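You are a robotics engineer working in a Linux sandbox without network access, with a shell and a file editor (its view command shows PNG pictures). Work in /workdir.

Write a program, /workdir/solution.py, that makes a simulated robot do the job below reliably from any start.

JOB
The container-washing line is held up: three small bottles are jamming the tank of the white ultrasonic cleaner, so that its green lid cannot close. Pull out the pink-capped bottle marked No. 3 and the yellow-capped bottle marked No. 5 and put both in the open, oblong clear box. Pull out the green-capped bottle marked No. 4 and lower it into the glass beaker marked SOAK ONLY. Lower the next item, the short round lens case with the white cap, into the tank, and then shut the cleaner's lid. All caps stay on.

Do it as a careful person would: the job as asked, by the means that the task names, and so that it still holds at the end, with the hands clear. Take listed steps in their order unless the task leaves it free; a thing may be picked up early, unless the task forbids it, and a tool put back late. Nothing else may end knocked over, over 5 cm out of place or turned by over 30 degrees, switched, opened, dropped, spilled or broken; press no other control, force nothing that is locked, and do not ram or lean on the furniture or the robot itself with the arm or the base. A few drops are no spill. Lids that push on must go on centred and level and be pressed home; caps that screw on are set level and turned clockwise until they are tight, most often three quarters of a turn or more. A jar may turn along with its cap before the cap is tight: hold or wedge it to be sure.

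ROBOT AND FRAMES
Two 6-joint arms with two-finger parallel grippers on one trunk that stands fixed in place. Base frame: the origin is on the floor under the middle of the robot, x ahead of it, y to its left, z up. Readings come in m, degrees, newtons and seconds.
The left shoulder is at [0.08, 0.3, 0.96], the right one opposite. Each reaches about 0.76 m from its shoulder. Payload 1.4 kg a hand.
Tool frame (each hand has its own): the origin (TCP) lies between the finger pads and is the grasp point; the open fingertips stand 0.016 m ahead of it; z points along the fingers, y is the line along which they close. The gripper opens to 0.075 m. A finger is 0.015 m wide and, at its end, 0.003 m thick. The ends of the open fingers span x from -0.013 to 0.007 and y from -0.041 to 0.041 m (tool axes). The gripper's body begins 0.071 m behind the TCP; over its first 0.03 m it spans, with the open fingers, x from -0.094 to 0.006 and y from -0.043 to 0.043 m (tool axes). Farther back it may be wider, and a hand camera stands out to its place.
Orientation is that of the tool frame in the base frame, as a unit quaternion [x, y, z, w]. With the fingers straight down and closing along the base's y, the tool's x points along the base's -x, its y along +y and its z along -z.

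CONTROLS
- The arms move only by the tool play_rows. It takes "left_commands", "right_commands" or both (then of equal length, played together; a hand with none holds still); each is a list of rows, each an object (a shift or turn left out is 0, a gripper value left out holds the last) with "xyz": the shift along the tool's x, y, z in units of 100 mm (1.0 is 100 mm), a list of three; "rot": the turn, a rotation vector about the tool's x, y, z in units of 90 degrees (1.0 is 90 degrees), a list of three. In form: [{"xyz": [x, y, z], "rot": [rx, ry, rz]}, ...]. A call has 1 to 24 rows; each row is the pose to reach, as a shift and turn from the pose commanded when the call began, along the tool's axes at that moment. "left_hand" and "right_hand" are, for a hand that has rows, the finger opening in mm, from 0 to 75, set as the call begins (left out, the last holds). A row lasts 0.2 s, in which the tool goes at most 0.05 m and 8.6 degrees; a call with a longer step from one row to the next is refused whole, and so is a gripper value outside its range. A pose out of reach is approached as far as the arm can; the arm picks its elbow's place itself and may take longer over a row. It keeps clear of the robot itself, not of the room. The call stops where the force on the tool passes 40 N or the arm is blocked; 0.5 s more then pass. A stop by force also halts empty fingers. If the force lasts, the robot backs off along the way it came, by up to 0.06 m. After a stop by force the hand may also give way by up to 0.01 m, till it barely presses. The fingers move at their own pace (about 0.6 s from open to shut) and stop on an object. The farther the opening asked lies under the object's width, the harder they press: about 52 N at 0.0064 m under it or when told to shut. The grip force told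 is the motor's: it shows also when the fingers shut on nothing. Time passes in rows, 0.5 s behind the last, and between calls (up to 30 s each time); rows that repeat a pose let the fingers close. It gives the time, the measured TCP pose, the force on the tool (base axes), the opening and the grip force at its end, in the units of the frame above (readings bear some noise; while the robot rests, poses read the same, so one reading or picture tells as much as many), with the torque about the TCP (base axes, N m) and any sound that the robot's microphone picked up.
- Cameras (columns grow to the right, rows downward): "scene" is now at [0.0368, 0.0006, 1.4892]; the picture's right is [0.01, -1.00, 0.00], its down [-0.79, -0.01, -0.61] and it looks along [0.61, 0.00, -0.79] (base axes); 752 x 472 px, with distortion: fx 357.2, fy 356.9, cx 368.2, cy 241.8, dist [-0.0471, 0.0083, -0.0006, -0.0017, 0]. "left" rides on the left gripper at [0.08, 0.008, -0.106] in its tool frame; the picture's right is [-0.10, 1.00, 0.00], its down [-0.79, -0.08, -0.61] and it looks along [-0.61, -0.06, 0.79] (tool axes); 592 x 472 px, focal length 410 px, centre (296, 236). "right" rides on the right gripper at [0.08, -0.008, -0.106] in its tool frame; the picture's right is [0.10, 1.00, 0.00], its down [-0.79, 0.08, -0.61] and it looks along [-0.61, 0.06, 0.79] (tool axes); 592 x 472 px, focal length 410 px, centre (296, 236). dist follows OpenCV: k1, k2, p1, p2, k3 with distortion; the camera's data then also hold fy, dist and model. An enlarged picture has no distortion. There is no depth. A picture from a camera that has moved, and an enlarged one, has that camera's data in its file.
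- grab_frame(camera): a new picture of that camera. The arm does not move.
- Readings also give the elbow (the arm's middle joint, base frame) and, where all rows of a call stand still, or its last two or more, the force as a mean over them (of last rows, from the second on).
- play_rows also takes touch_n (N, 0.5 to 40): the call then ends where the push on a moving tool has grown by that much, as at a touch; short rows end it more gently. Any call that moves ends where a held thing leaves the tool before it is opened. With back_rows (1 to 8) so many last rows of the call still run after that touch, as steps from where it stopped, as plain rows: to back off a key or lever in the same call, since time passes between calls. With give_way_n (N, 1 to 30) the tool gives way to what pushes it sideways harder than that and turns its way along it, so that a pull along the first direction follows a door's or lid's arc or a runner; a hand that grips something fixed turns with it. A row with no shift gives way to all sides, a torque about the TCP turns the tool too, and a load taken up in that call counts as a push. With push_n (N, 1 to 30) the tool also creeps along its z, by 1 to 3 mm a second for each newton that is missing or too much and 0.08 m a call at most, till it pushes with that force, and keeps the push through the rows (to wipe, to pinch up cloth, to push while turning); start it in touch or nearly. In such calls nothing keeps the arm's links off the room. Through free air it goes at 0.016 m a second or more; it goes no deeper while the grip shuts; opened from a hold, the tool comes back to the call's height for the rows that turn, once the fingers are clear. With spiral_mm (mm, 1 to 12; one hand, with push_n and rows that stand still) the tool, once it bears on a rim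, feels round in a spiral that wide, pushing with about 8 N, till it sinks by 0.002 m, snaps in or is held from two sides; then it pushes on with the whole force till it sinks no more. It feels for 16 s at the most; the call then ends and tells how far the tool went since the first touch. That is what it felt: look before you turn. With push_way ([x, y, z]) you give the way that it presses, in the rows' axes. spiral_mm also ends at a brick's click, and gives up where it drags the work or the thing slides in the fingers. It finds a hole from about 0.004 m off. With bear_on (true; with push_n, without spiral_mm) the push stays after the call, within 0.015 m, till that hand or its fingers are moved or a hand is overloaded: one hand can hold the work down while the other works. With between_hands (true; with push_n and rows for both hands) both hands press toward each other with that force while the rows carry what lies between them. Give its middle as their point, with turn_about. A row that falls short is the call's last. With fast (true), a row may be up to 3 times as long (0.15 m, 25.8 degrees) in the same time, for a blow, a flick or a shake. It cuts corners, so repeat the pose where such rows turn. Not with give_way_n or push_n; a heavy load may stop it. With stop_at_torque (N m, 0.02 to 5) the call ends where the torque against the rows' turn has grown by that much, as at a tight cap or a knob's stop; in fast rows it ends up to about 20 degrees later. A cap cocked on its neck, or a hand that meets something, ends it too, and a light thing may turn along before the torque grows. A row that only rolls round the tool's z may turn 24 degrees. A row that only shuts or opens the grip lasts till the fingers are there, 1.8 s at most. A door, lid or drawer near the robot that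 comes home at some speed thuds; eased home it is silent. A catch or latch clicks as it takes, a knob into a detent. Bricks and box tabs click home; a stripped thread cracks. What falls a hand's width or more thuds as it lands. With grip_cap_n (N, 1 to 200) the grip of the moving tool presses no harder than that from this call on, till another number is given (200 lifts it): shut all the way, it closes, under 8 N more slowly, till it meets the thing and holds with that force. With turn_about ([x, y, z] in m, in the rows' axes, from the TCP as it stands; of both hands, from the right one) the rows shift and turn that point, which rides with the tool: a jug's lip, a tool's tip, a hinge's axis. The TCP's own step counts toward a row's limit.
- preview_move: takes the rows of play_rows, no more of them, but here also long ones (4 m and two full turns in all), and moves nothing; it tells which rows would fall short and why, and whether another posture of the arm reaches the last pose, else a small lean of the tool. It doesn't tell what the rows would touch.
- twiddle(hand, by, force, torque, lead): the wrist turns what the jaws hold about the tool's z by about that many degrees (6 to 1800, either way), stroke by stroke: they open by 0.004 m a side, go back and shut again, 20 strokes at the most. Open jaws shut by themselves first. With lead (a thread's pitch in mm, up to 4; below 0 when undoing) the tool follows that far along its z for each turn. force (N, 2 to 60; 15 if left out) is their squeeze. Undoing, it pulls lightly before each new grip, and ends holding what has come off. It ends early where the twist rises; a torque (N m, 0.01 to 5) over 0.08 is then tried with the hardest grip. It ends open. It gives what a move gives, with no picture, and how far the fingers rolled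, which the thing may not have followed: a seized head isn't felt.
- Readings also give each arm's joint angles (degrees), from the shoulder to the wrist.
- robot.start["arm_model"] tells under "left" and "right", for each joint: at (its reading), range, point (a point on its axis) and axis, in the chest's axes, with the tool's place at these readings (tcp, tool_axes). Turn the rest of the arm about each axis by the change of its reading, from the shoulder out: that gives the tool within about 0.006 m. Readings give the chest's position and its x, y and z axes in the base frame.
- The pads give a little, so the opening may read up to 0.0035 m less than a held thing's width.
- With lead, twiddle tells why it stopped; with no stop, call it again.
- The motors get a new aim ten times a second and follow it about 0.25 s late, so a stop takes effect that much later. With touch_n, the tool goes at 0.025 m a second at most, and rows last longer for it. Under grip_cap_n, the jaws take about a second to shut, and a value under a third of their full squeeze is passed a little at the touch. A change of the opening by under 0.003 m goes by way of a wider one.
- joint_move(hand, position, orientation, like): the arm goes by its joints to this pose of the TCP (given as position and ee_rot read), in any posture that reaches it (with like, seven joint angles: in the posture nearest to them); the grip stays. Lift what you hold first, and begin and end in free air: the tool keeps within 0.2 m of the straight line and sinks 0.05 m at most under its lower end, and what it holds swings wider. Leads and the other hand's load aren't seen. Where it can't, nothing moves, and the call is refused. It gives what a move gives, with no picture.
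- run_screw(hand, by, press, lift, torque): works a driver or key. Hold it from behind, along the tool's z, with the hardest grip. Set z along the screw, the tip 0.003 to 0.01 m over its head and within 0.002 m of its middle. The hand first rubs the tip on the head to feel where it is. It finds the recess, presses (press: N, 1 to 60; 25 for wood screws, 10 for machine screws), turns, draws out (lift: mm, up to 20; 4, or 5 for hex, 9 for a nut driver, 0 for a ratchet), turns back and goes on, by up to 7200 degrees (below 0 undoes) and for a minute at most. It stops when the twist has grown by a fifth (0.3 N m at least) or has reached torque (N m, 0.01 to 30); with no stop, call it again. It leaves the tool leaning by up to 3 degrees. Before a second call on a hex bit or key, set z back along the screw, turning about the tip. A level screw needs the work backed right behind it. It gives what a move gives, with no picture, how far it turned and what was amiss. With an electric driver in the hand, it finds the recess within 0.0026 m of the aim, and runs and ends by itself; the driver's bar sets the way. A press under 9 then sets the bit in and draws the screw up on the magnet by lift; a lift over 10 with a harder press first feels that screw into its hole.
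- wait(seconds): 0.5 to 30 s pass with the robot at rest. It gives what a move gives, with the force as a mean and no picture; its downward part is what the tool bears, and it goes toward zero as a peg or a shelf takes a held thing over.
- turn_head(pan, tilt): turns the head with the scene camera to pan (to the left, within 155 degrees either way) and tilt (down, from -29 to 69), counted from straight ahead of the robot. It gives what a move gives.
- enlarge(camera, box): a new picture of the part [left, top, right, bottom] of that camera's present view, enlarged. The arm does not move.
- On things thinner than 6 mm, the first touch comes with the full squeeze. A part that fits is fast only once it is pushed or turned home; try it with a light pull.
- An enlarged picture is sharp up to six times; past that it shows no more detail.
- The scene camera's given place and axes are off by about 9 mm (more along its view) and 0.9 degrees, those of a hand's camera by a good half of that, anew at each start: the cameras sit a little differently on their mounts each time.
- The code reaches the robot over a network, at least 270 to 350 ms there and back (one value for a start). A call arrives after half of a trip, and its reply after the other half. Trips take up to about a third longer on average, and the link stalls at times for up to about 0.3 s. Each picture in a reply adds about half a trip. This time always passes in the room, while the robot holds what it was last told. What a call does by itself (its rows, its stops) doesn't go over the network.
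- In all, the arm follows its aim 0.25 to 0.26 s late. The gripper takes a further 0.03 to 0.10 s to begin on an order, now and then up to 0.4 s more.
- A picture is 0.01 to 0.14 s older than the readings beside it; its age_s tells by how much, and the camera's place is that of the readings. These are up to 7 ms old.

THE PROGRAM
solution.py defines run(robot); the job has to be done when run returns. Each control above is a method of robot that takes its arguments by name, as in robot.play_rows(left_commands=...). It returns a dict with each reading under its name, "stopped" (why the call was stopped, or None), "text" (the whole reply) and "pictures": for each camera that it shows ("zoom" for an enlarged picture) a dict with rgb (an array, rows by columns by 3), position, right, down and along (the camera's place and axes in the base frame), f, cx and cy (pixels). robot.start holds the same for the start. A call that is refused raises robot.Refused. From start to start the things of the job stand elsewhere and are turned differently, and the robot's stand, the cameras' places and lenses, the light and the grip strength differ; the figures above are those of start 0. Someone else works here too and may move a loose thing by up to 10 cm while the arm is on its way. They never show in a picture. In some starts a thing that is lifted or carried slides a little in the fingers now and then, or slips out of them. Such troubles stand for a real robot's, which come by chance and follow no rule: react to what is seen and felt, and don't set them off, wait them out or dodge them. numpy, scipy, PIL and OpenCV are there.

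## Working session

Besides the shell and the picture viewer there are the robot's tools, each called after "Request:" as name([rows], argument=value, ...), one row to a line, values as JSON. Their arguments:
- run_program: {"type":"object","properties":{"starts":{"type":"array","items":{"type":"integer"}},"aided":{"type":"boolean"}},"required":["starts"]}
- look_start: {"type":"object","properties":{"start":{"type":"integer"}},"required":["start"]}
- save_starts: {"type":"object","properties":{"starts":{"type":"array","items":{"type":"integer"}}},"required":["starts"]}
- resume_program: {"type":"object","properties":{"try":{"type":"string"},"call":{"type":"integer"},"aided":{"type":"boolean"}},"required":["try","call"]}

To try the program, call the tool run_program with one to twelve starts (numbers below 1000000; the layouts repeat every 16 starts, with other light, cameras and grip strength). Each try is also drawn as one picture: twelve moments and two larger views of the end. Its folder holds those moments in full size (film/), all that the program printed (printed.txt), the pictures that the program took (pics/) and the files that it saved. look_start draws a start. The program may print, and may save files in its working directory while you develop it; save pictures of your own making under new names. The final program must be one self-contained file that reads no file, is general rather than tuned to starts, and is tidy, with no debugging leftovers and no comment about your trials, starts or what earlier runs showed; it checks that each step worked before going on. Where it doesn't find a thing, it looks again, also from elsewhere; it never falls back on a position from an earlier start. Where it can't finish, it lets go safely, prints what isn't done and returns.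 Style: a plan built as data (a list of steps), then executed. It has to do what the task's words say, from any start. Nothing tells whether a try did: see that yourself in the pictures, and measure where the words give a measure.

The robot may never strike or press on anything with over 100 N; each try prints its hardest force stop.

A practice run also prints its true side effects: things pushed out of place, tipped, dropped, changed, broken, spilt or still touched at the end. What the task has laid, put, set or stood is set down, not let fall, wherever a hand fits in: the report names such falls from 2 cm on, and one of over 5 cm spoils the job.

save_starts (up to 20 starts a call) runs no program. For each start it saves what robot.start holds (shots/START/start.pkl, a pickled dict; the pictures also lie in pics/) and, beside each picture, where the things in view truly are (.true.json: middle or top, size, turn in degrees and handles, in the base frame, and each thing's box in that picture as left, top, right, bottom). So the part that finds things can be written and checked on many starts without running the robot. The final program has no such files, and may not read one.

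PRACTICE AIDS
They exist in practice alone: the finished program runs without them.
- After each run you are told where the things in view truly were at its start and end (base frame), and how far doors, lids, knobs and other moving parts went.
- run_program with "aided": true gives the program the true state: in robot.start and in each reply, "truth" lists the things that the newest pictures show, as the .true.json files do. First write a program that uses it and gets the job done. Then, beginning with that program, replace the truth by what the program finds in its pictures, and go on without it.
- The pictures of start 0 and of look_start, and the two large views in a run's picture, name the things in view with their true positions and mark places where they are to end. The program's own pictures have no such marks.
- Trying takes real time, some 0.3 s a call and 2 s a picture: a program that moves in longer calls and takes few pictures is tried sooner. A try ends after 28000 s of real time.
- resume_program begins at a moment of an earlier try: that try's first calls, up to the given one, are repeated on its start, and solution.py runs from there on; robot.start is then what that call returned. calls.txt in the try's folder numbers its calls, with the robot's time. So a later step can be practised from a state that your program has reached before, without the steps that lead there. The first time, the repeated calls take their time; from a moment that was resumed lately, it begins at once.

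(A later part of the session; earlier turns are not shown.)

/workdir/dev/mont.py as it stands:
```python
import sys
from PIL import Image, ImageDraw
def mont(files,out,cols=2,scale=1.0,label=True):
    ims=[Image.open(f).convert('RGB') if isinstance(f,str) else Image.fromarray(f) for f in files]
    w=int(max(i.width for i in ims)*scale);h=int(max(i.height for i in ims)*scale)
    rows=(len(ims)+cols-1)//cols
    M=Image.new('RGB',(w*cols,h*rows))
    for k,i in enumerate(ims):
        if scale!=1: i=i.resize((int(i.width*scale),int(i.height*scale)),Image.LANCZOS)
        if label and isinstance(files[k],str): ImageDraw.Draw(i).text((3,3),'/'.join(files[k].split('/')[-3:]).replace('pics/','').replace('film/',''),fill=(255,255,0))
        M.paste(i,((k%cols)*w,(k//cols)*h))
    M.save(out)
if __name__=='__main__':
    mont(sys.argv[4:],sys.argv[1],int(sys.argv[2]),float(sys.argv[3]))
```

View /workdir/runs/036_start206013/film.png

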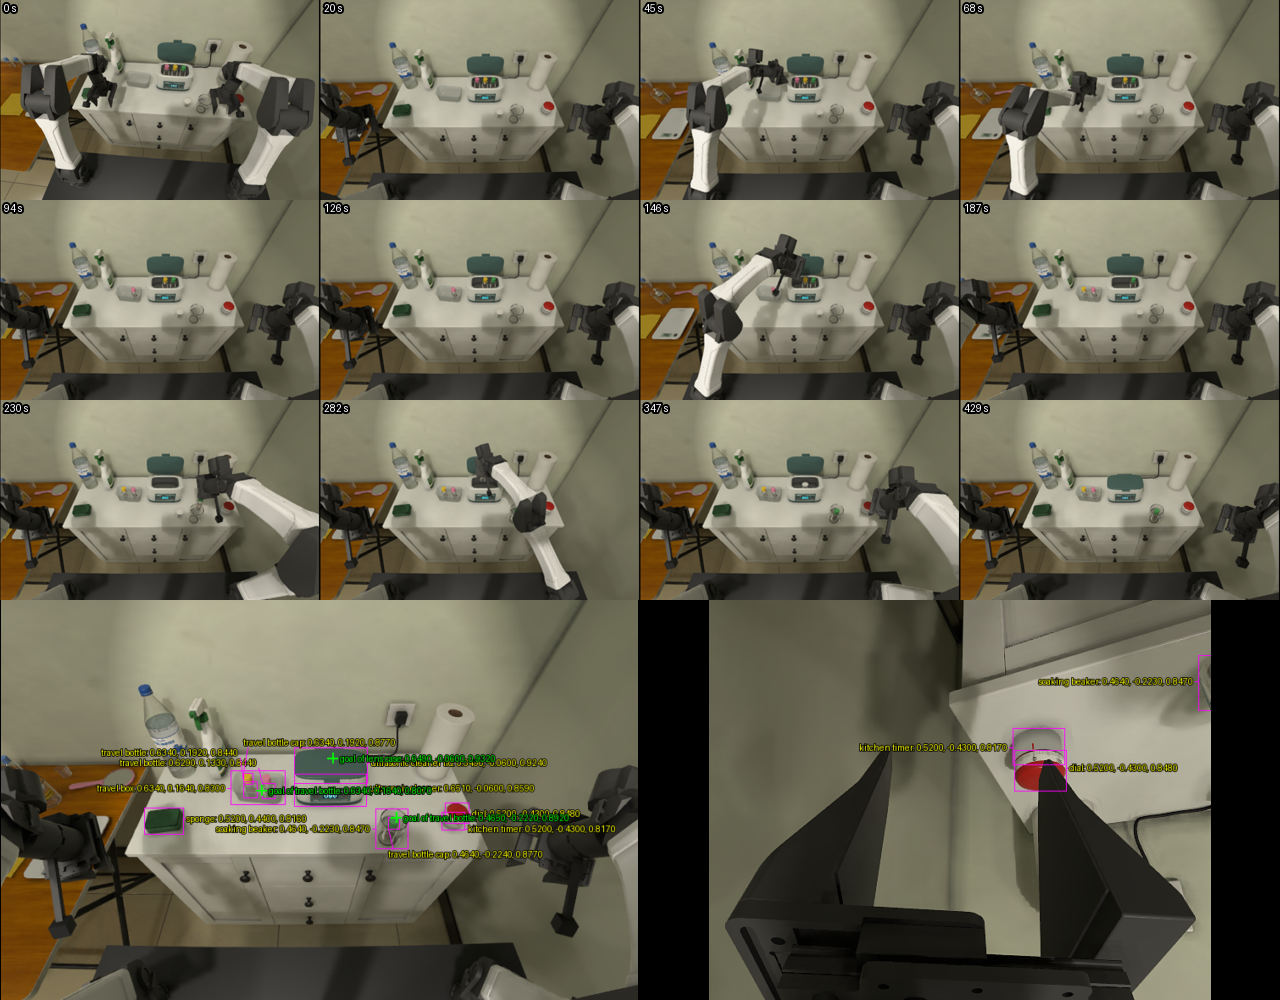

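View /workdir/runs/036_start228011/film.png

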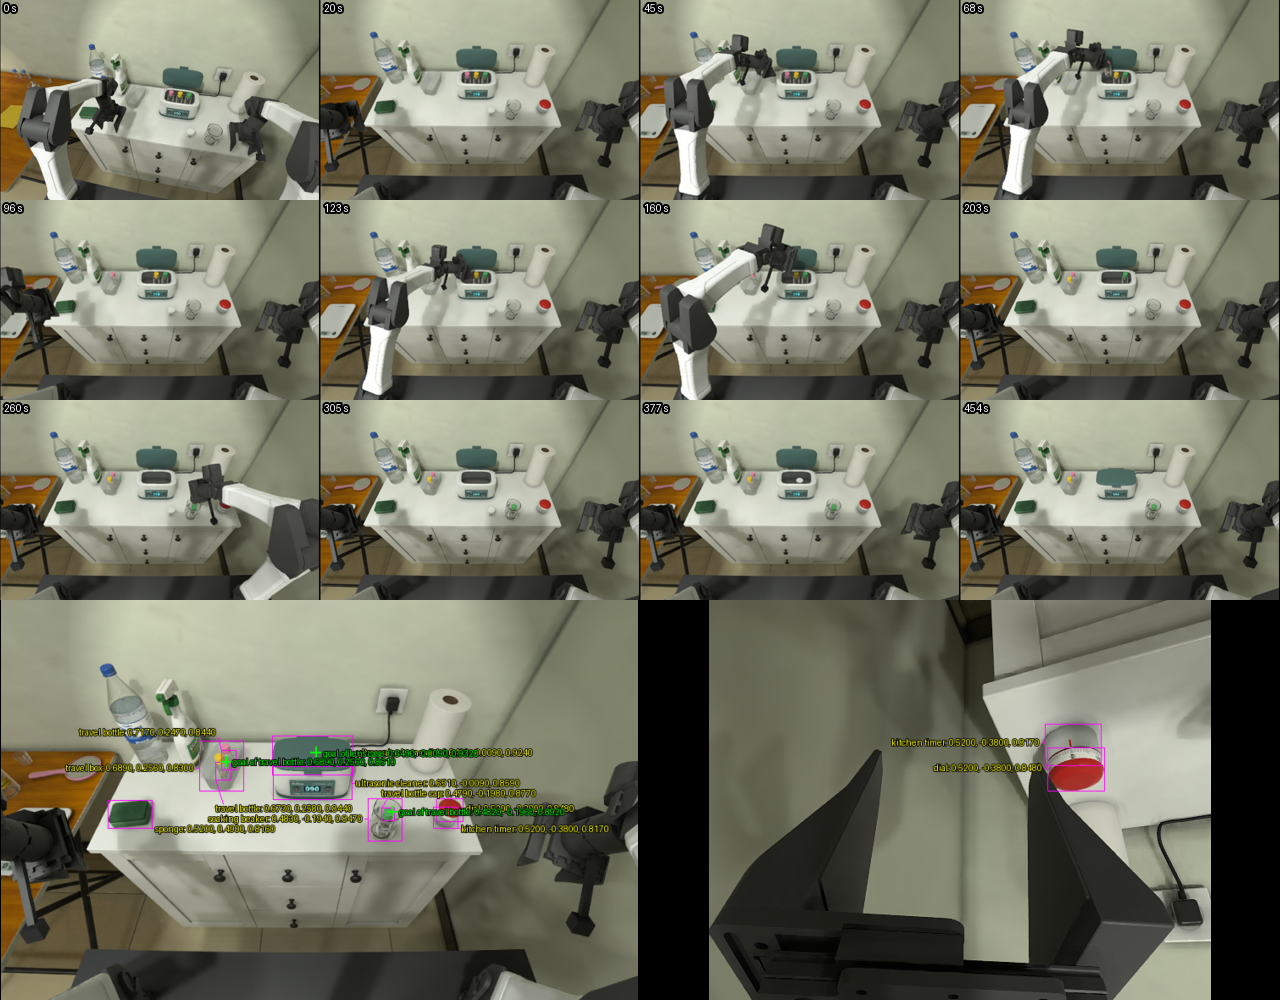

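```bash
cd /workdir && cut -c1-150 runs/036_start206013/calls.txt | sed -n 1,230p | awk '{print}' | cut -c1-110 | sed -n 40,200p
```

```text
40 68.5 s play_rows
41 70.3 s play_rows
42 72.7 s play_rows
43 75.0 s play_rows
44 77.0 s play_rows
45 79.2 s play_rows
46 85.0 s play_rows
47 87.2 s play_rows
48 87.5 s enlarge
49 88.0 s enlarge
50 88.5 s grab_frame
51 89.0 s enlarge
52 89.7 s enlarge
53 90.2 s enlarge
54 90.7 s enlarge
55 91.5 s enlarge
56 92.0 s enlarge
57 92.6 s enlarge
58 93.1 s enlarge
59 93.6 s enlarge
60 96.3 s play_rows
61 101.9 s play_rows
62 107.2 s play_rows
63 107.5 s grab_frame
64 110.0 s play_rows
65 110.3 s grab_frame
66 112.6 s play_rows
67 115.2 s play_rows
68 120.9 s play_rows
69 125.9 s play_rows
70 128.2 s play_rows
71 129.2 s joint_move
72 130.2 s joint_move
73 130.6 s grab_frame
74 131.1 s enlarge
75 131.7 s enlarge
76 132.2 s enlarge
77 132.7 s enlarge
78 133.4 s enlarge
79 134.0 s enlarge
80 134.5 s enlarge
81 135.0 s enlarge
82 135.5 s enlarge
83 138.2 s play_rows
84 143.8 s play_rows
85 146.3 s play_rows
86 146.6 s grab_frame
87 151.8 s play_rows
88 152.1 s grab_frame
89 154.4 s play_rows
90 154.7 s grab_frame
91 157.8 s play_rows
92 160.0 s play_rows
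93 163.1 s play_rows
94 168.8 s play_rows
95 169.8 s play_rows
96 170.1 s enlarge
97 170.6 s grab_frame
98 174.6 s play_rows
99 176.6 s play_rows
100 178.8 s play_rows
101 181.1 s play_rows
102 186.7 s play_rows
103 188.6 s play_rows
104 188.9 s enlarge
105 189.4 s enlarge
106 189.9 s grab_frame
107 190.4 s enlarge
108 191.0 s enlarge
109 191.6 s enlarge
110 192.1 s enlarge
111 192.8 s enlarge
112 193.3 s enlarge
113 193.8 s enlarge
114 194.3 s enlarge
115 194.8 s enlarge
116 199.4 s play_rows
117 205.1 s play_rows
118 206.9 s play_rows
119 207.2 s grab_frame
120 210.6 s play_rows
121 211.0 s grab_frame
122 213.2 s play_rows
123 213.6 s grab_frame
124 216.4 s play_rows
125 218.2 s play_rows
126 220.4 s play_rows
127 222.7 s play_rows
128 225.7 s play_rows
129 229.7 s play_rows
130 230.0 s enlarge
131 230.5 s grab_frame
132 234.1 s play_rows
133 234.4 s grab_frame
134 237.6 s play_rows
135 239.6 s play_rows
136 241.8 s play_rows
137 244.0 s play_rows
138 249.3 s play_rows
139 249.6 s enlarge
140 250.1 s enlarge
141 250.7 s grab_frame
142 251.2 s enlarge
143 251.8 s enlarge
144 252.4 s enlarge
145 252.9 s enlarge
146 253.6 s enlarge
147 254.1 s enlarge
148 254.7 s enlarge
149 255.2 s enlarge
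150 255.9 s enlarge
151 259.4 s play_rows
152 265.1 s play_rows
153 266.5 s play_rows
154 266.9 s grab_frame
155 269.3 s play_rows
156 269.6 s grab_frame
157 272.9 s play_rows
158 275.1 s play_rows
159 277.4 s play_rows
160 282.5 s play_rows
161 282.8 s enlarge
162 283.4 s grab_frame
163 284.0 s grab_frame
164 288.9 s play_rows
165 290.8 s play_rows
166 293.4 s play_rows
167 294.5 s joint_move
168 296.5 s play_rows
169 300.4 s play_rows
170 306.1 s play_rows
171 307.5 s play_rows
172 308.5 s joint_move
173 308.9 s grab_frame
174 309.4 s enlarge
175 310.0 s enlarge
176 310.5 s enlarge
177 311.0 s enlarge
178 311.6 s enlarge
179 312.1 s enlarge
180 312.6 s enlarge
181 313.3 s enlarge
182 313.8 s enlarge
183 314.4 s enlarge
184 319.6 s play_rows
185 319.9 s grab_frame
186 325.1 s play_rows
187 325.4 s enlarge
188 326.0 s grab_frame
189 326.6 s grab_frame
190 328.9 s play_rows
191 333.4 s play_rows
192 335.9 s play_rows
193 338.6 s play_rows
194 341.4 s play_rows
195 347.1 s play_rows
196 350.1 s play_rows
197 350.5 s enlarge
198 351.1 s enlarge
199 352.0 s enlarge
200 352.5 s enlarge
```

```bash
cd /workdir && wc -l src/* && grep -n "is not where it was seen\|from its goal" src/*
```

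```text
  108 src/p1_geometry.py
  206 src/p2_vision.py
  185 src/p3_things.py
  290 src/p4_arm.py
  240 src/p5_scene.py
  507 src/p6_job.py
 1536 total
src/p4_arm.py:222:        raise Trouble(f"the {self.side} hand stays {1000 * length(error):.0f} mm from its goal")
src/p6_job.py:235:            raise Trouble(f"the {item.name} is not where it was seen")
src/p6_job.py:324:            raise Trouble(f"the {vessel.name} is not where it was seen")
```

```bash
cd /workdir && cat src/p6_job.py
```

```text
# ---------------------------------------------------------------- choosing how to hold and where to set down

SLANTS = np.radians(np.arange(34, 147, 4))  # between the fingers and an item's axis
LEANS = np.radians([0, -4, 4, -8, 8, -12, 12])  # of an item as it is set down
SKEWS = np.radians([0, -15, 15, -30, 30])  # by which closing fingers swing a fallen item round
OPEN_BY, LET_GO_BY = 0.02, 0.006  # how much wider than the item the fingers go, to take it and to let it go

Setting = namedtuple("Setting", "cost vessel position axes")
Grasp = namedtuple("Grasp", "cost arm grip opening position axes hold")


def cheapest(options):
    return min((option for option in options if option), key=lambda option: option.cost, default=None)


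def settings(scene, arm, item, grip, hold, vessel):
    """For each posture and lean, the best way to set down in a vessel an item that is held like this."""
    hand = hand_points(grip.width + LET_GO_BY)
    body, middle = carried(item.points, *hold), hold[0] + item.height / 2 * hold[1][:, 2]
    sides = carried(lathe((item.radius, 0.3 * item.height), (item.radius, 0.6 * item.height))[::4], *hold)
    for (axis, cost), lean in itertools.product(vessel.postures(item), LEANS):
        turns = turns_about(axis) @ turn_onto(hold[1][:, 2], axis) @ rotation([0, lean, 0])
        bottoms = np.column_stack([(turns @ middle)[:, :2], (body @ turns[:, 2].T).min(axis=0)])
        spots = np.repeat(vessel.spots(), len(turns), axis=0)
        axes = np.tile(turns, (len(vessel.spots()), 1, 1))
        positions = spots - np.tile(bottoms, (len(vessel.spots()), 1))
        costs = (cost + 20 * lean ** 2 + arm.strain(positions + 0.03 * UP, axes)
                 - 1.5 * dot(spots - vessel.position, arm.chain.outward(spots)))
        possible = np.isfinite(costs)
        if possible.any():
            positions, axes = positions[possible], axes[possible]
            costs = costs[possible] + sum(scene.crowding(carried(points, positions, axes), item)
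                                          for points in (hand, sides))
            if np.isfinite(costs.min()):
                yield Setting(costs.min(), vessel, positions[costs.argmin()], axes[costs.argmin()])


def destination(scene, arm, item, grip, hold, vessel, table):
    """The best setting in the vessel, or else one on the table from which to take the item anew."""
    options = list(settings(scene, arm, item, grip, hold, vessel))
    if table:
        options += [setting._replace(cost=setting.cost + 2 + length(setting.position - vessel.position))
                    for setting in settings(scene, arm, item, grip, hold, table)]
    return cheapest(options)


def grasps(scene, arm, item):
    """For each grip and slant, the best way for a hand to take an item without touching anything else."""
    for grip, skew, slant, flip in itertools.product(item.grips, [0.0] if item.upright else SKEWS, SLANTS, (1, -1)):
        item_axes = rotation(skew * UP) @ item.axes
        axes = turns_about(item_axes[:, 2]) @ item_axes @ aim(0, flip * slant)
        positions = item.point(grip.height) - grip.ahead * axes[:, :, 2]
        costs = (grip.cost + 3 * skew ** 2 + 3 * axes[:, 2, 1] ** 2 + 0.5 * item.upright * (slant - 0.85) ** 2
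                 + arm.strain(positions, axes) + np.where(axes[:, 2, 2] < -0.3, 0, np.inf)
                 + sum(0.5 * (axes[:, :, 2] @ missed[:, 2] > 0.97) for position, missed in item.misses
                       if length(position - item.middle) < 0.06))
        possible = np.isfinite(costs)
        if possible.any():
            opening = grip.width / np.cos(skew) + 0.02 * abs(np.tan(skew)) + OPEN_BY * (1 if item.upright else 0.6)
            positions, axes, hand = positions[possible], axes[possible], hand_points(opening)
            costs = costs[possible] + scene.crowding(carried(np.vstack([hand, hand - 0.04 * UP]), positions, axes), item)
            position, axes = positions[costs.argmin()], axes[costs.argmin()]
            foot = item.point(grip.height) - grip.height * item_axes[:, 2]
            if np.isfinite(costs.min()):
                hold = (foot - position) @ axes, axes.T @ item_axes
                yield Grasp(costs.min(), arm, grip, opening, position, axes, hold)


def best_grasp(scene, item, vessel, table):
    """The grasp that is best together with the setting that it allows."""
    options, chosen = [grasp for arm in scene.arms for grasp in grasps(scene, arm, item)], None
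    for grasp in sorted(options, key=lambda option: option.cost):
        if chosen and grasp.cost > chosen.cost:
            break
        setting = destination(scene, grasp.arm, item, grasp.grip, grasp.hold, vessel, table)
        if setting:
            chosen = cheapest([chosen, grasp._replace(cost=grasp.cost + setting.cost)])
    return chosen


# ---------------------------------------------------------------- the work

CLEARANCE = 0.02  # between a carried item and the rim that it passes


class Worker:
    """Carries out the steps of the plan."""

    def __init__(self, robot):
        self.link = Link(robot)
        self.arms = [Arm(self.link, side) for side in ("left", "right")]
        self.scene = Scene(self.link, self.arms)
        self.things, self.cleaner = self.scene.things, self.scene.cleaner

    # ---- getting about

    def travel(self, arm, position, axes):
        """Goes up, across and down to a pose, no higher than it takes to clear the things."""
        start, start_axes = arm.pose()
        margin, points = (0.014 if arm.sighted else 0.035), arm.points()
        lowest = max(start[2], position[2])
        for height in np.arange(lowest, max(lowest, TABLE + 0.3) + 0.005, 0.01):
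            way = [(np.append(start[:2], height), start_axes), (np.append(position[:2], height), axes)]
            if length(rotation_vector(start_axes.T @ axes)) > 2.0:
                halfway = (way[0][0] + way[1][0]) / 2
                way.insert(1, (halfway, aim(arm.bearing(halfway), 0.6)))
            poses = [between(*leg, share) for leg in itertools.pairwise(way) for share in np.linspace(0, 1, 15)]
            swept = np.vstack([carried(points, pose[0], arm.within_reach(*pose)) for pose in poses])
            if self.scene.gaps(swept).min() > margin:
                break
        arm.go(position, axes, FAST, via=way)

    def park(self, *arms):
        """Takes hands back beside the table, out of the head camera's way."""
        for arm in arms:
            side = 1 if arm.side == "left" else -1
            position, axes = np.array([0.27, 0.42 * side, TABLE + 0.2]), aim(0.44 * side, 0.44)
            if arm.load:
                position = np.append(self.cleaner.position[:2] + [-0.12, 0.38 * side], TABLE + 0.24)
                axes = aim(0, 0.9)
            if length(arm.pose()[0] - position) > 0.04:
                self.travel(arm, position, axes)
                if length(arm.pose()[0] - position) > 0.009:
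                    arm.settle_aim()

    # ---- looking

    def find(self, thing):
        """Finds a thing, if need be with the hands out of the way, the head turned, or a hand's camera."""
        if self.scene.find(thing):
            return
        self.park(*self.arms)
        for head in HEAD_POSES:
            self.scene.turn_head(head)
            if self.scene.find(thing):
                return
        self.scene.turn_head(HEAD_POSES[0])
        if not (isinstance(thing, Item) and self.scene.find_item(thing, self.peeks(thing))):
            self.park(*self.arms)
            raise Trouble(f"the {thing.name} is not to be seen")

    def peeks(self, item):
        """Views of a free hand's camera, down into the tank and at the place where an item was last."""
        places = [self.cleaner.position + self.cleaner.floor * UP] + ([] if item.position is None else [item.position])
        for place, arm in itertools.product(places, self.arms):
            side = 1 if arm.side == "left" else -1
            axes = aim(arm.bearing(place), 0.66) @ rotation([0, 0, side * np.pi / 2])
            position = place - axes @ (arm.mount[0] + arm.mount[1] @ [0, -0.04, 0.32])
            if arm.load is None and np.isfinite(arm.strain(position, axes)):
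                self.park(*(other for other in self.arms if other is not arm))
                arm.set_fingers(0.075)
                self.meet_cleaner(arm)
                self.travel(arm, position, axes)
                self.sight_cleaner(arm)
                yield arm.view(), place

    def look_round(self):
        """Takes down anew where the things are, as far as they show from where the head is."""
        self.scene.turn_head(self.scene.head)
        self.find(self.cleaner)
        self.scene.note_timer()
        for thing in self.scene.seen(self.cleaner, self.things["timer"]):
            self.scene.find(thing)

    @staticmethod
    def guesses(view, reach, landmark=None):
        """Shifts of a camera to start fits from: to where a coloured cap shows, or else steps all round."""
        patches = view.blobs(landmark.colour, 300) if landmark and landmark.colour else []
        if not patches:
            return block(*[[-reach, 0, reach]] * 3)
        cap = landmark.point(landmark.cap_middle)
        pixel = min(patches, key=lambda patch: length(patch[0] - view.project(cap)))[0]
        return [np.zeros(3)] + [cap - view.position - unit(view.ray(pixel)) * (length(cap - view.position) + farther)
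                                for farther in (-reach, 0.0, reach)]

    def sight_cleaner(self, arm, landmark=None):
        """Corrects the arm's idea of its whole pose by where the cleaner shows; True if it does."""
        cleaner, view = self.cleaner, arm.view()
        parts = [(points, None) for points, _ in arm.load.look(*arm.load_pose())] if arm.load else []
        parts += [thing.look(thing.position, thing.axes)[0] for thing in self.scene.seen()
                  if isinstance(thing, Item) and thing.colour and thing.upright and cleaner.holds(thing.middle)]
        parts += cleaner.seen_from(view.position)
        coloured = [(points, kind if kind in COLOURS else None) for points, kind in parts]

        def fitted(shifts, sway):
            def registered(shape, guess, reaches):
                return view.register(lambda _: shape, guess, [], arm.pose()[0], sway, reaches)

            rough = [registered(shape, [*shift, 0, 0, 0], (30, 20, 12, 6))
                     for shift in shifts for shape in (parts, coloured)]
            fine = (registered(parts, fit.values, (6, 3, 2)) for fit in rough)
            return best(fit for fit in fine if arm.may_be_off_by(fit.values))

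        fit = fitted([np.zeros(3)], [0.006] * 3 + [0.02] * 3) if arm.sighted else Fit(None, 0.0)
        if fit.quality < 0.65:
            sway = [0.01] * 3 + [0.03] * 3 if arm.sighted else [0.02] * 3 + [0.06] * 3
            fit = best([fit, fitted(self.guesses(view, 0.015, landmark), sway)])
        if fit.quality < 0.5:
            return False
        arm.correct(fit.values)
        arm.sighted = True
        return True

    def meet_cleaner(self, arm):
        """Brings a hand that has lost its bearings before the cleaner, where its camera tells where it is."""
        cleaner = self.cleaner
        axes = aim(arm.bearing(cleaner.position), 0.9)
        middle = cleaner.position + 0.17 * UP - 0.06 * np.cos(cleaner.lid) * (heading(cleaner.yaw) + UP)
        for back in (0.12, 0.16):
            if not arm.sighted:
                self.travel(arm, middle - back * axes[:, 2], axes)
                self.sight_cleaner(arm)
        if not arm.sighted:
            raise Trouble(f"the {arm.side} hand's camera does not make out the cleaner")

    def sight(self, arm, parts, reach, least, landmark=None):
        """Corrects the arm's idea of its position by where a thing shows; True if it does, about where it should."""
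        view, sway = arm.view(), [reach] * 3 + [0.002] * 3
        fit = best(view.register(lambda _: parts, [*shift, 0, 0, 0], [], arm.pose()[0], sway, (10, 6, 3, 2))
                   for shift in self.guesses(view, reach, landmark))
        if fit.quality < least or length(fit.values[:3]) > 2 * reach + 0.004:
            return False
        arm.correct(fit.values)
        return True

    def sight_item(self, arm, item, reach):
        """Like sight, for an item; one that has fallen in the tank is hidden by the wall, and the cleaner serves."""
        parts = item.look(item.position, item.axes)
        if self.cleaner.holds(item.middle) and not item.upright:
            found = self.sight_cleaner(arm)
        else:
            found = self.sight(arm, parts[:1] if item.colour and item.upright else parts, reach, 0.4, item)
        if not found:
            raise Trouble(f"the {item.name} is not where it was seen")

    @staticmethod
    def check_hold(arm):
        """Measures how the item sits in the fingers, in case it has slid or swung."""
        item, view, (position, axes), (foot, item_axes) = arm.load, arm.view(), arm.pose(), arm.hold
        pinched, down = foot + arm.grip.height * item_axes[:, 2], -item_axes[:, 2]
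        ways = np.column_stack([down, [0, 1, 0], np.cross(down, [0, 1, 0])])

        def hold(values):
            turn = rotation(values[3:])
            return pinched + ways @ values[:3] + turn @ (foot - pinched), turn @ item_axes

        def shape(values):
            return [(carried(points, position, axes), kind) for points, kind in item.look(*hold(values))]

        def fitted(slide, swing, spread):
            return view.fit(shape, [slide, 0, 0, 0, swing, 0], spread, (16, 10, 6, 3, 2))

        fit = best(fitted(slide, 0, [0.005, 0.002, 0.0005, 0.01, 0.003, 0.01]) for slide in (0, 0.006, 0.012))
        swung = best(fitted(0, swing, [0.008, 0.002, 0.006, 0.03, 0.2, 0.03]) for swing in (-0.6, -0.3, 0, 0.3, 0.6))
        if abs(swung.values[4]) > 0.2 and swung.quality > max(fit.quality + 0.2, 0.55):
            fit = swung
        if fit.quality > 0.3:
            arm.hold = hold(fit.values)

    # ---- handling

    def pick(self, item, grasp):
        """Takes an item and lifts it clear."""
        _, arm, grip, opening, position, axes, hold = grasp
        item.misses.append((position, axes))
        self.park(*(other for other in self.arms if other is not arm))
        source = self.scene.vessel_at(item.middle)
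        arm.set_fingers(opening)
        self.meet_cleaner(arm)
        self.travel(arm, position - 0.09 * axes[:, 2], axes)
        if not (source is self.cleaner and self.sight_cleaner(arm, item)):
            self.sight_item(arm, item, 0.007 if item.upright else 0.012)
        arm.go(position - 0.04 * axes[:, 2], axes, 2 * SLOW)
        self.sight_item(arm, item, 0.005)
        arm.home_in(position, axes, 0.0028, back=-axes[:, 2])
        arm.set_fingers(0.0)
        if abs(arm.width - grip.width) > 0.003:
            raise Trouble(f"the fingers closed to {1000 * arm.width:.0f} mm, which is not the {item.name}")
        arm.take_up(item, grip, axes @ hold[1])
        item.misses.clear()
        rise = (source.height - source.floor if source else 0.02) + CLEARANCE
        arm.go(arm.pose()[0] + rise * UP, arm.pose()[1], 1.5 * SLOW)
        arm.sighted = item.upright

    def put(self, arm, vessel, table=None):
        """Sets the held item down in a vessel, or on the table if that is the better way there."""
        def choose():
            setting = destination(self.scene, arm, arm.load, arm.grip, arm.hold, vessel, table)
            if setting is None:
                raise Trouble(f"the {vessel.name} is out of reach")
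            return setting

        self.meet_cleaner(arm)
        _, vessel, position, axes = choose()
        table, depth = None, vessel.height - vessel.floor
        self.travel(arm, position + (depth + CLEARANCE) * UP, axes)
        if not isinstance(vessel, Table):
            self.check_unmoved(vessel)
        self.check_hold(arm)
        if vessel is self.cleaner:
            self.sight_cleaner(arm)
        _, _, position, axes = choose()
        if length((arm.pose()[0] - position)[:2]) > 0.02:
            self.travel(arm, position + (depth + CLEARANCE) * UP, axes)
        via = [(position + (depth + 0.012) * UP, axes)]
        if vessel is self.things["beaker"]:
            arm.go(position + (depth - 0.032) * UP, axes, via=via)
            self.sight(arm, vessel.look(vessel.position, vessel.axes), 0.004, 0.28)
            via = []
        arm.home_in(position + 0.012 * UP, axes, 0.004, UP, via)
        arm.go(position - 0.001 * UP, axes, SLOW / 2)
        self.let_go(arm)

    def check_unmoved(self, vessel):
        """Looks at a vessel once more; one that was found again where it had failed to show is only hidden by the arm."""
        position, yaw = vessel.position, vessel.yaw
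        if self.scene.find_cleaner() if vessel is self.cleaner else self.scene.is_still_there(vessel):
            turned = any(vessel.core) and abs(np.sin(vessel.yaw - yaw)) > 0.15
            moved = turned or length(vessel.position - position) > 0.008
        else:
            moved, vessel.missed_at = length(position - vessel.missed_at) > 0.008, position
        if moved:
            raise Trouble(f"the {vessel.name} is not where it was seen")

    def let_go(self, arm):
        item = arm.load
        item.position, item.axes = arm.load_pose()
        arm.load = None
        arm.set_fingers(arm.grip.width + LET_GO_BY, force=12)
        arm.go(arm.pose()[0] + 0.04 * UP, arm.pose()[1], 1.5 * SLOW)
        self.park(arm)

    def swing_lid(self, goal):
        """Pinches the lid's tab from its sides and leads it round the hinge to an angle."""
        cleaner = self.cleaner

        def pose(angle):
            axes = aim(cleaner.yaw, np.radians(50) + 0.43 * angle)
            return cleaner.pinch_point(angle) - axes @ [0.001, 0.0, 0.01], axes

        position, axes = pose(cleaner.lid)
        arm = min(self.arms, key=lambda arm: arm.stretch(position, axes) + (arm.load is not None))
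        self.park(*(other for other in self.arms if other is not arm))
        self.meet_cleaner(arm)
        arm.set_fingers(0.066)
        self.travel(arm, position - 0.16 * axes[:, 2], axes)
        parts = cleaner.seen_from(position - 0.15 * axes[:, 2])
        for back in (0.13, 0.07, 0.03):  # from near, too little of the cleaner shows to tell how the hand is turned
            arm.go(position - back * axes[:, 2], axes, 2 * SLOW)
            if not (self.sight_cleaner(arm) if back > 0.1 else self.sight(arm, parts, 0.004, 0.35)):
                raise Trouble("the lid does not show in front of the fingers")
        arm.home_in(position, axes, 0.003, back=-axes[:, 2])
        arm.set_fingers(0.0, force=15)
        if abs(arm.width - cleaner.TAB_WIDTH) > 0.005:
            raise Trouble(f"the fingers closed to {1000 * arm.width:.0f} mm, which is not the lid's tab")
        *arc, end = (pose(angle) for angle in np.linspace(cleaner.lid, max(goal, np.radians(7)), 20)[1:])
        arm.go(*end, via=arc)
        if goal == 0:
            arm.bear_down()
        cleaner.lid = goal
        arm.set_fingers(0.066)
        arm.go(arm.pose()[0] - 0.035 * heading(cleaner.yaw) + 0.01 * UP, arm.pose()[1])
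        self.park(arm)
        self.find(cleaner)

    def withdraw(self, arm):
        """Takes a hand away from the work; an item that has left the fingers is taken to lie below them."""
        position, axes = arm.pose()
        if arm.load:
            arm.set_fingers(0.0)
        if arm.load and not arm.is_holding():
            item, arm.load = arm.load, None
            item.position, item.axes = item.resting([*position[:2], 0, np.pi / 2], self.scene.ground(position))
        if arm.load:
            arm.go(np.append(position[:2], max(position[2], TABLE + 0.2)), axes, 1.5 * SLOW)
        else:
            arm.set_fingers(min(arm.width + 0.008, 0.075), force=12)
            arm.go(position - 0.04 * axes[:, 2] + 0.03 * UP, axes, 1.5 * SLOW)
        arm.sighted = False
        self.park(arm)
        if arm.load is None:
            arm.set_fingers(0.075)
            arm.offset, arm.twist = np.zeros(3), np.eye(3)

    def recover(self):
        """Gets the hands clear after a trouble."""
        for arm in self.arms:
            if arm.load or arm.pose()[0][0] > 0.32:
                self.withdraw(arm)
            arm.settle_aim()

    def empty_hands(self):
        """Puts down on the table whatever is still in a hand."""
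        for arm in self.arms:
            if arm.load:
                table = self.scene.free_table()
                self.put(arm, table or self.cleaner)

    # ---- the steps

    def survey(self):
        for arm in self.arms:
            if arm.mount is None:
                found = arm.calibrate(self.link.robot.start["pictures"][arm.side])
                arm.go(arm.pose()[0] + 0.1 * UP, arm.pose()[1], FAST)
                if not found and not arm.calibrate(arm.picture()):
                    arm.mount = None
                    raise Trouble(f"the {arm.side} fingertips do not show")
            self.park(arm)
        for head in HEAD_POSES:
            self.scene.turn_head(head)
            if self.scene.calibrate():
                break
        else:
            raise Trouble("the cleaner is not to be seen")
        for name in ("box", "beaker", "pink", "yellow", "green", "case"):
            self.find(self.things[name])

    def is_in(self, item, vessel):
        self.find(vessel)
        if any(arm.load is item for arm in self.arms):
            return False
        self.find(item)
        return vessel.holds(item.middle)

    def bring(self, item, into):
        """Puts an item into a vessel; one that has fallen may have to be put down and taken anew on the way."""
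        item, vessel = self.things[item], self.things[into]
        self.look_round()
        if self.cleaner.lid < np.radians(75):
            self.swing_lid(np.radians(90))
        for _ in range(4):
            if self.is_in(item, vessel):
                return
            arm = next((arm for arm in self.arms if arm.load is item), None)
            table = self.scene.free_table() if arm or not item.upright else None
            if arm is None:
                grasp = best_grasp(self.scene, item, vessel, table)
                if grasp is None:
                    table = self.scene.free_table()
                    grasp = best_grasp(self.scene, item, vessel, table)
                if grasp is None:
                    raise Trouble(f"no hand can take the {item.name}")
                self.pick(item, grasp)
                arm = grasp.arm
            self.put(arm, vessel, table)
        raise Trouble(f"the {item.name} is not in the {vessel.name}")

    def review(self, places):
        """Checks that the items are still where they belong, and puts back any that is not."""
        for item, into in places.items():
            if not self.is_in(self.things[item], self.things[into]):
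                self.bring(item, into)

    def shut_lid(self):
        self.find(self.cleaner)
        if self.cleaner.lid > np.radians(3):
            self.swing_lid(0.0)
        if self.cleaner.lid > np.radians(3):
            raise Trouble(f"the lid stands open by {np.degrees(self.cleaner.lid):.0f} degrees")


# ---------------------------------------------------------------- the plan

TRIES = 6
Step = namedtuple("Step", "words action arguments")

PLAN = [
    Step("find the things on the sideboard", Worker.survey, {}),
    Step("put the pink-capped bottle No. 3 in the clear box", Worker.bring, {"item": "pink", "into": "box"}),
    Step("put the yellow-capped bottle No. 5 in the clear box", Worker.bring, {"item": "yellow", "into": "box"}),
    Step("lower the green-capped bottle No. 4 into the beaker", Worker.bring, {"item": "green", "into": "beaker"}),
    Step("lower the lens case into the tank", Worker.bring, {"item": "case", "into": "cleaner"}),
    Step("check that everything is in its place", Worker.review,
         {"places": {"pink": "box", "yellow": "box", "green": "beaker", "case": "cleaner"}}),
    Step("shut the cleaner's lid", Worker.shut_lid, {}),
]


def attempt(words, action, *worker, **arguments):
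    """Does something once; True if it went without trouble."""
    try:
        action(*worker, **arguments)
    except Trouble as trouble:
        print(f"Trouble ({words}): {trouble}")
        return False
    return True


def carry_out(worker, step):
    """Tries a step till its own check passes; False if it never does."""
    for _ in range(TRIES):
        if attempt(step.words, step.action, worker, **step.arguments):
            return True
        attempt("get the hands clear", worker.recover)
    return False


def run(robot):
    worker = Worker(robot)
    for index, step in enumerate(PLAN):
        if not carry_out(worker, step):
            carry_out(worker, Step("put down what is held", Worker.empty_hands, {}))
            print("Not done: " + "; ".join(step.words for step in PLAN[index:]))
            return
    print("The job is done.")
```

```bash
cd /workdir && cat src/p4_arm.py
```

```text
# ---------------------------------------------------------------- the robot

FAST, SLOW = 0.028, 0.008  # the longest step of a row
FULL_STRETCH = 0.507  # from shoulder to wrist, with the elbow still a little bent
SLACK = np.radians([0.2, 0.87, 0.7, 0.55, 0.12, 0.0])  # how far friction keeps each joint behind its aim
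SAG = np.radians([0.0, 0.0, 0.35, -0.2, 0.0, 0.0])  # a first guess of how far each joint hangs off its aim
LEVER = np.array([0.55, 0.55, 0.42, 0.24, 0.2, 1.0])  # how far the tool goes for a radian of each joint

# A finger's corners in the tool frame, y counted from its pad: the tip, then the root.
FINGER_TIP = np.array([[0.007, 0, 0.016], [0.007, 0.0022, 0.016], [-0.0053, 0, 0.016], [-0.0053, 0.0022, 0.016],
                       [0.007, 0.007, -0.011], [0.007, 0, -0.011], [-0.0264, 0, -0.011]])
FINGER_ROOT = np.vstack([FINGER_TIP[4:], [[0.007, 0.024, -0.052], [0.007, 0, -0.07], [-0.06, 0, -0.055]]])
PALM = block([-0.094, -0.044, 0.006], [-0.045, 0, 0.045], [-0.071, -0.1, -0.15])
STALK = block([0.02, 0.04, 0.06, 0.078, 0.1], [-0.02, 0.02], [-0.104, -0.132])


def fingers(part, opening):
    return [(part + [0, opening / 2, 0]) * [1, side, 1] for side in (-1, 1)]


def hand_points(opening):
    """Points all over the hand, in the tool frame."""
    edges = [np.linspace(start, end, 6) for start, end in
             ((FINGER_TIP[0], FINGER_ROOT[4]), (FINGER_TIP[1], FINGER_TIP[4]),
              (FINGER_TIP[4], FINGER_ROOT[3]), (FINGER_TIP[2], FINGER_ROOT[5]))]
    return np.vstack([*fingers(np.vstack(edges), opening), PALM, STALK])


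class Link:
    """The robot, with its latest readings."""

    def __init__(self, robot):
        self.robot, self.readings = robot, dict(robot.start)

    def call(self, control, **arguments):
        try:
            reply = getattr(self.robot, control)(**arguments)
        except self.robot.Refused as refusal:
            raise Trouble(f"{control} was refused: {refusal}") from refusal
        self.readings.update(reply)
        return reply


def camera_of(picture):
    return np.array(picture["position"]), np.column_stack([picture["right"], picture["down"], picture["along"]])


class Chain:
    """An arm's kinematics."""

    def __init__(self, model, chest):
        self.joints = [index for index, (low, high) in enumerate(model["range"]) if high > low]
        self.rest = np.radians(model["at"])[self.joints]
        self.limits = np.radians(model["range"])[self.joints].T
        self.points = np.array(model["point"])[self.joints] + chest
        self.axes = unit(np.array(model["axis"])[self.joints])
        self.tool = np.array(model["tcp"]) + chest, Rotation.from_matrix(np.transpose(model["tool_axes"])).as_matrix()

    def forward(self, angles):
        """The tool's position and axes, and a point on each joint's axis with that axis."""
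        turn, shift, points, axes = np.eye(3), np.zeros(3), [], []
        for point, axis, step in zip(self.points, self.axes, rotation(self.axes * (angles - self.rest)[:, None])):
            points.append(turn @ point + shift)
            axes.append(turn @ axis)
            turn, shift = turn @ step, turn @ (point - step @ point) + shift
        return turn @ self.tool[0] + shift, turn @ self.tool[1], np.array(points), np.array(axes)

    def solve(self, position, axes, angles):
        """The joint angles for a pose, near the given ones, or None."""
        for _ in range(50):
            now, now_axes, points, joint_axes = self.forward(angles)
            error = np.append(position - now, 0.3 * rotation_vector(axes @ now_axes.T))
            if length(error) < 1e-4:
                return angles
            slopes = np.vstack([np.cross(joint_axes, now - points).T, 0.3 * joint_axes.T])
            step = slopes.T @ np.linalg.solve(slopes @ slopes.T + 1e-5 * np.eye(6), error)
            angles = np.clip(angles + step * min(1, 0.4 / np.abs(step).max()), *self.limits)
        return None

    def outward(self, position):
        return unit((position - self.points[0]) * [1, 1, 0])

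    def posture(self, position, axes):
        """For poses: how far the wrist is from the shoulder, and how far it bends, turns aside and rolls."""
        wrist = position + axes @ [-0.0444, 0, -0.166]
        outward = self.outward(wrist)
        lateral = np.cross(UP, outward)
        aside = dot(axes[..., 2], lateral)
        along = unit(axes[..., 2] - aside[..., None] * lateral)
        normal = np.cross(lateral, along)
        span = wrist - 0.074 * along - np.append(self.points[0, :2], self.points[1, 2]) - 0.02 * outward
        forearm = np.arcsin(unit(span)[..., 2]) - np.arccos(np.minimum(length(span) / 0.516, 1))
        bend = forearm - np.arctan2(along[..., 2], dot(along, outward)) - np.radians(13)
        roll = np.arctan2(dot(axes[..., 1], normal), dot(axes[..., 0], normal))
        return length(span), bend, np.arcsin(np.clip(aside, -1, 1)), roll


class Arm:
    """An arm with its gripper and camera.

    Its poses are in the frame of the scene: offset and twist, learnt from the hand's pictures,
    lead from the motors' readings to where the tool really is.
    """

    def __init__(self, link, side):
        self.link, self.side = link, side
        self.chain = Chain(link.readings["arm_model"][side], np.array(link.readings["chest position"]))
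        self.offset, self.twist, self.sighted = np.zeros(3), np.eye(3), False
        self.aimed, self.sag = self.angles(), SAG.copy()
        self.mount = None  # the camera's position and axes in the tool frame
        self.load = None  # the held item
        self.hold = None  # its position and axes in the tool frame
        self.grip = None  # where it is held

    @property
    def width(self):
        return self.link.readings[f"{self.side}_width"]

    def reading(self):
        return (np.array(self.link.readings[f"{self.side}_position"]),
                Rotation.from_quat(self.link.readings[f"{self.side}_ee_rot"]).as_matrix())

    def angles(self):
        rough = np.radians(self.link.readings[f"{self.side}_joint angles"])[self.chain.joints]
        exact = self.chain.solve(*self.reading(), rough)
        return rough if exact is None else exact

    def pose(self):
        position, axes = self.reading()
        return position + self.offset, axes @ self.twist

    def as_read(self, position, axes):
        return position - self.offset, axes @ self.twist.T

    def bearing(self, position):
        outward = self.chain.outward(position)
        return np.arctan2(outward[1], outward[0])

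    def stretch(self, position, axes):
        return self.chain.posture(*self.as_read(position, axes))[0]

    def strain(self, position, axes):
        """How awkward poses are for the wrist; endless where the arm cannot take them."""
        stretch, bend, aside, roll = self.chain.posture(*self.as_read(position, axes))
        possible = ((0.15 < stretch) & (stretch < FULL_STRETCH - 0.003)
                    & (np.abs(bend) < 1.4) & (np.abs(aside) < 1.2) & (np.abs(roll) < 1.92))
        return np.where(possible, 0.08 * (aside ** 2 + roll ** 2), np.inf)

    def within_reach(self, position, axes):
        """These axes, with the fingers raised as far as it takes to reach the position."""
        across = np.cross(self.chain.outward(position), UP)
        for raised in np.radians(np.arange(0, 60, 0.25)):
            stretch, bend, _, _ = self.chain.posture(*self.as_read(position, rotation(raised * across) @ axes))
            if stretch < FULL_STRETCH and bend < 1.47:
                return rotation(raised * across) @ axes
        raise Trouble(f"the {self.side} arm does not reach {np.round(position, 2)}")

    def points(self):
        """Points all over the hand and what it holds, in the tool frame."""
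        hand = hand_points(self.width)
        return hand if self.load is None else np.vstack([hand, carried(self.load.points, *self.hold)])

    def joint_path(self, way, pace):
        """Joint angles for each row of a way through poses, easing in and out."""
        poses = [self.pose(), *way]
        marks = np.cumsum([0] + [distance(*pair) + 1e-9 for pair in itertools.pairwise(poses)])
        count = int(np.ceil(marks[-1] / pace * np.pi / 2))
        path = [self.angles()]
        for mark in marks[-1] * (1 - np.cos(np.pi * np.arange(1, count + 1) / count)) / 2:
            leg = min(np.searchsorted(marks, mark), len(way)) - 1
            position, axes = between(poses[leg], poses[leg + 1], (mark - marks[leg]) / (marks[leg + 1] - marks[leg]))
            path.append(self.chain.solve(*self.as_read(position, self.within_reach(position, axes)), path[-1]))
            if path[-1] is None:
                raise Trouble(f"the {self.side} arm cannot take the pose at {np.round(position, 2)}")
        return path

    def go(self, position, axes, pace=SLOW, via=()):
        """Moves to a pose by way of others; each joint is aimed ahead by the slack that friction gives it."""
        path = self.joint_path([*via, (position, axes)], pace)
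        at, sense, aims = path[0], np.zeros(6), [self.aimed]
        for angles in path[1:]:
            moving = np.abs(angles - at) * LEVER > 0.0006
            sense, at = np.where(moving, np.sign(angles - at), sense), np.where(moving, angles, at)
            ahead = np.where(moving, angles + sense * SLACK - self.sag, aims[-1])
            step = distance(self.chain.forward(aims[-1]), self.chain.forward(ahead))
            aims += list(np.linspace(aims[-1], ahead, int(step / 0.045) + 2)[1:])
        aims.append(aims[-1])
        for first in range(1, len(aims), 24):
            self.play(aims[first:first + 24])
        short = length(self.pose()[0] - position)
        if short > 0.025:
            raise Trouble(f"something is in the {self.side} hand's way")
        if short < 0.012:
            swung = np.abs(path[-1] - path[max(0, len(path) - 8)]) > np.radians(0.5)
            self.sag += 0.25 * swung * (self.angles() - self.aimed + sense * SLACK - self.sag)

    def play(self, aims):
        start, start_axes = self.chain.forward(self.aimed)[:2]
        rows = [{"xyz": (10 * (position - start) @ start_axes).tolist(),
                 "rot": (rotation_vector(start_axes.T @ axes) / (np.pi / 2)).tolist()}
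                for position, axes, _, _ in map(self.chain.forward, aims)]
        stopped = self.link.call("play_rows", **{f"{self.side}_commands": rows})["stopped"]
        self.aimed = self.angles() if stopped else aims[-1]
        if stopped:
            raise Trouble(f"the {self.side} arm was stopped: {stopped}")
        if self.load and not self.is_holding():
            raise Trouble(f"the {self.load.name} has slipped out")

    def home_in(self, position, axes, within, back, via=()):
        """Moves till the tool is about that near to a pose; short corrections overshoot, so it takes new runs."""
        goal = position
        for allowed in within * np.linspace(1, 2, 6):
            self.go(goal, axes, via=via)
            error = position - self.pose()[0]
            if length(error) < allowed:
                return
            if length(goal - self.pose()[0]) > 0.01:  # something is in the way
                break
            goal, via = goal + 0.6 * error, ()
            self.go(goal + 0.03 * back, axes, 2 * SLOW)
        raise Trouble(f"the {self.side} hand stays {1000 * length(error):.0f} mm from its goal")

    def bear_down(self):
        """Creeps straight down till something bears the hand, which then no longer follows its aim."""
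        for stroke in range(7):
            height, (position, axes) = self.pose()[0][2], self.chain.forward(self.aimed)[:2]
            lower = self.chain.solve(position - 0.008 * UP, axes, self.aimed)
            if lower is None:
                return
            self.play(np.linspace(self.aimed, lower, 17)[1:])
            if stroke and height - self.pose()[0][2] < 0.003:
                return

    def settle_aim(self):
        """Tells the motors their aim in absolute terms, since rows only count from wherever it has got to."""
        position, axes = self.chain.forward(self.aimed)[:2]
        self.link.call("joint_move", hand=self.side, position=position.tolist(),
                       orientation=Rotation.from_matrix(axes).as_quat().tolist(),
                       like=self.link.readings[f"{self.side}_joint angles"])

    def is_holding(self):
        return self.width > 0.015

    def set_fingers(self, opening, force=200):
        self.link.call("play_rows", grip_cap_n=force, **{f"{self.side}_commands": [{"xyz": [0, 0, 0]}] * 6,
                                                         f"{self.side}_hand": round(1000 * opening, 1)})

    def calibrate(self, picture):
        """Finds how the camera sits on the hand from where the fingertips show; True if they do."""
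        (position, axes), (camera, camera_axes) = self.reading(), camera_of(picture)
        view = View(picture, (camera - position) @ axes, axes.T @ camera_axes)
        tips = [(points, "dark") for points in fingers(FINGER_TIP, self.width)]
        fit = best(view.register(lambda _: tips, [0, side, 0, 0, 0, 0], [], np.zeros(3), [0.01] * 3 + [0.007] * 3,
                                 (30, 20, 12, 6, 3, 2)) for side in (-0.006, 0, 0.006))
        turn = rotation(fit.values[3:])
        self.mount = turn @ view.position + fit.values[:3], turn @ view.axes
        return fit.quality > 0.45

    def picture(self):
        return self.link.call("grab_frame", camera=self.side)["pictures"][self.side]

    def view(self):
        picture = self.picture()
        position, axes = self.pose()
        screens = [*fingers(FINGER_TIP, self.width), *fingers(FINGER_ROOT, self.width), PALM[PALM[:, 2] > -0.11]]
        return View(picture, position + axes @ self.mount[0], axes @ self.mount[1],
                    [carried(points, position, axes) for points in screens])

    def may_be_off_by(self, change):
        """Whether a shift and turn of the tool is as small as the readings' errors are."""
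        return (length(change[:3]) < (0.018 if self.sighted else 0.035) and length(self.offset + change[:3]) < 0.04
                and length(change[3:6]) < 0.18)

    def correct(self, change):
        """Takes over that the tool lies elsewhere than believed, by a shift and a turn about its point."""
        axes = self.pose()[1]
        self.offset = self.offset + change[:3]
        self.twist = self.twist @ axes.T @ rotation(change[3:6]) @ axes

    def take_up(self, item, grip, item_axes):
        """Takes down how the item is held, once the fingers have brought it to these axes."""
        position, axes = self.pose()
        foot = item.point(grip.height) - grip.height * item_axes[:, 2]
        self.load, self.grip, self.hold = item, grip, ((foot - position) @ axes, axes.T @ item_axes)

    def load_pose(self):
        position, axes = self.pose()
        return position + axes @ self.hold[0], axes @ self.hold[1]
```

```bash
cd /workdir && ls runs/036_start206013/pics | grep png | tr '\n' ' '; echo; echo; ls runs/036_start228011/pics | grep png | tr '\n' ' '
```

```text
000_left.png 000_right.png 000_scene.png 008_scene.png 009_zoom.png 010_zoom.png 011_zoom.png 012_zoom.png 013_zoom.png 014_zoom.png 016_zoom.png 017_zoom.png 018_scene.png 019_zoom.png 020_zoom.png 021_zoom.png 022_zoom.png 023_zoom.png 024_zoom.png 025_zoom.png 026_zoom.png 027_zoom.png 033_left.png 036_left.png 038_left.png 047_zoom.png 048_left.png 060_zoom.png 061_zoom.png 062_scene.png 063_zoom.png 064_zoom.png 065_zoom.png 066_zoom.png 067_zoom.png 068_zoom.png 069_zoom.png 070_zoom.png 071_zoom.png 077_left.png 080_left.png 090_scene.png 091_zoom.png 092_zoom.png 093_zoom.png 094_zoom.png 095_zoom.png 096_zoom.png 097_zoom.png 098_zoom.png 099_zoom.png 105_left.png 107_left.png 110_left.png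 117_zoom.png 118_left.png 127_zoom.png 128_zoom.png 129_scene.png 130_zoom.png 131_zoom.png 132_zoom.png 133_zoom.png 134_zoom.png 135_zoom.png 136_zoom.png 137_zoom.png 138_zoom.png 143_right.png 145_right.png 147_right.png 156_zoom.png 157_right.png 159_right.png 166_zoom.png 167_zoom.png 168_scene.png 169_zoom.png 170_zoom.png 171_zoom.png 172_zoom.png 173_zoom.png 174_zoom.png 175_zoom.png 176_zoom.png 177_zoom.png 182_right.png 184_right.png 190_zoom.png 191_right.png 192_right.png 203_scene.png 204_zoom.png 205_zoom.png 206_zoom.png 207_zoom.png 208_zoom.png 209_zoom.png 210_zoom.png 211_zoom.png 212_zoom.png 213_zoom.png 215_right.png 218_zoom.png 219_right.png 220_right.png 229_zoom.png 230_zoom.png 231_zoom.png 232_zoom.png 233_zoom.png 234_zoom.png 235_zoom.png 236_zoom.png 237_zoom.png 238_zoom.png 239_zoom.png 245_right.png 247_right.png 249_right.png 266_zoom.png 

000_left.png 000_right.png 000_scene.png 008_scene.png 009_zoom.png 010_zoom.png 011_zoom.png 012_zoom.png 013_zoom.png 014_zoom.png 016_zoom.png 017_zoom.png 018_scene.png 019_zoom.png 020_zoom.png 021_zoom.png 022_zoom.png 023_zoom.png 024_zoom.png 025_zoom.png 026_zoom.png 027_zoom.png 033_left.png 036_left.png 038_left.png 055_zoom.png 056_left.png 067_zoom.png 068_zoom.png 069_scene.png 070_zoom.png 071_zoom.png 072_zoom.png 073_zoom.png 074_zoom.png 075_zoom.png 076_zoom.png 077_zoom.png 078_zoom.png 084_left.png 087_left.png 097_scene.png 098_zoom.png 099_zoom.png 100_zoom.png 101_zoom.png 102_zoom.png 103_zoom.png 104_zoom.png 105_zoom.png 106_zoom.png 112_left.png 114_left.png 116_left.png 123_zoom.png 124_left.png 132_zoom.png 133_zoom.png 134_scene.png 135_zoom.png 136_zoom.png 137_zoom.png 138_zoom.png 139_zoom.png 140_zoom.png 141_zoom.png 142_zoom.png 143_zoom.png 148_right.png 150_right.png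 152_right.png 161_zoom.png 162_right.png 164_right.png 172_zoom.png 173_zoom.png 174_scene.png 175_zoom.png 176_zoom.png 177_zoom.png 178_zoom.png 179_zoom.png 180_zoom.png 181_zoom.png 182_zoom.png 183_zoom.png 188_right.png 190_right.png 199_scene.png 200_zoom.png 201_zoom.png 202_zoom.png 203_zoom.png 204_zoom.png 205_zoom.png 206_zoom.png 207_zoom.png 208_zoom.png 213_right.png 216_right.png 218_right.png 226_zoom.png 227_right.png 228_right.png 237_zoom.png 238_zoom.png 239_zoom.png 240_zoom.png 242_zoom.png 243_zoom.png 244_zoom.png 245_zoom.png 246_zoom.png 247_zoom.png 248_zoom.png 253_right.png 256_right.png 258_right.png 275_zoom.png 
```

```bash
cd /workdir && A=runs/036_start206013/pics; B=runs/036_start228011/pics; python3 dev/mont.py /tmp/m1.png 3 0.72 $A/077_left.png $A/080_left.png $A/107_left.png $B/084_left.png $B/087_left.png $B/114_left.png $B/188_right.png $B/190_right.png $B/216_right.png
```

```text
(no output)
```

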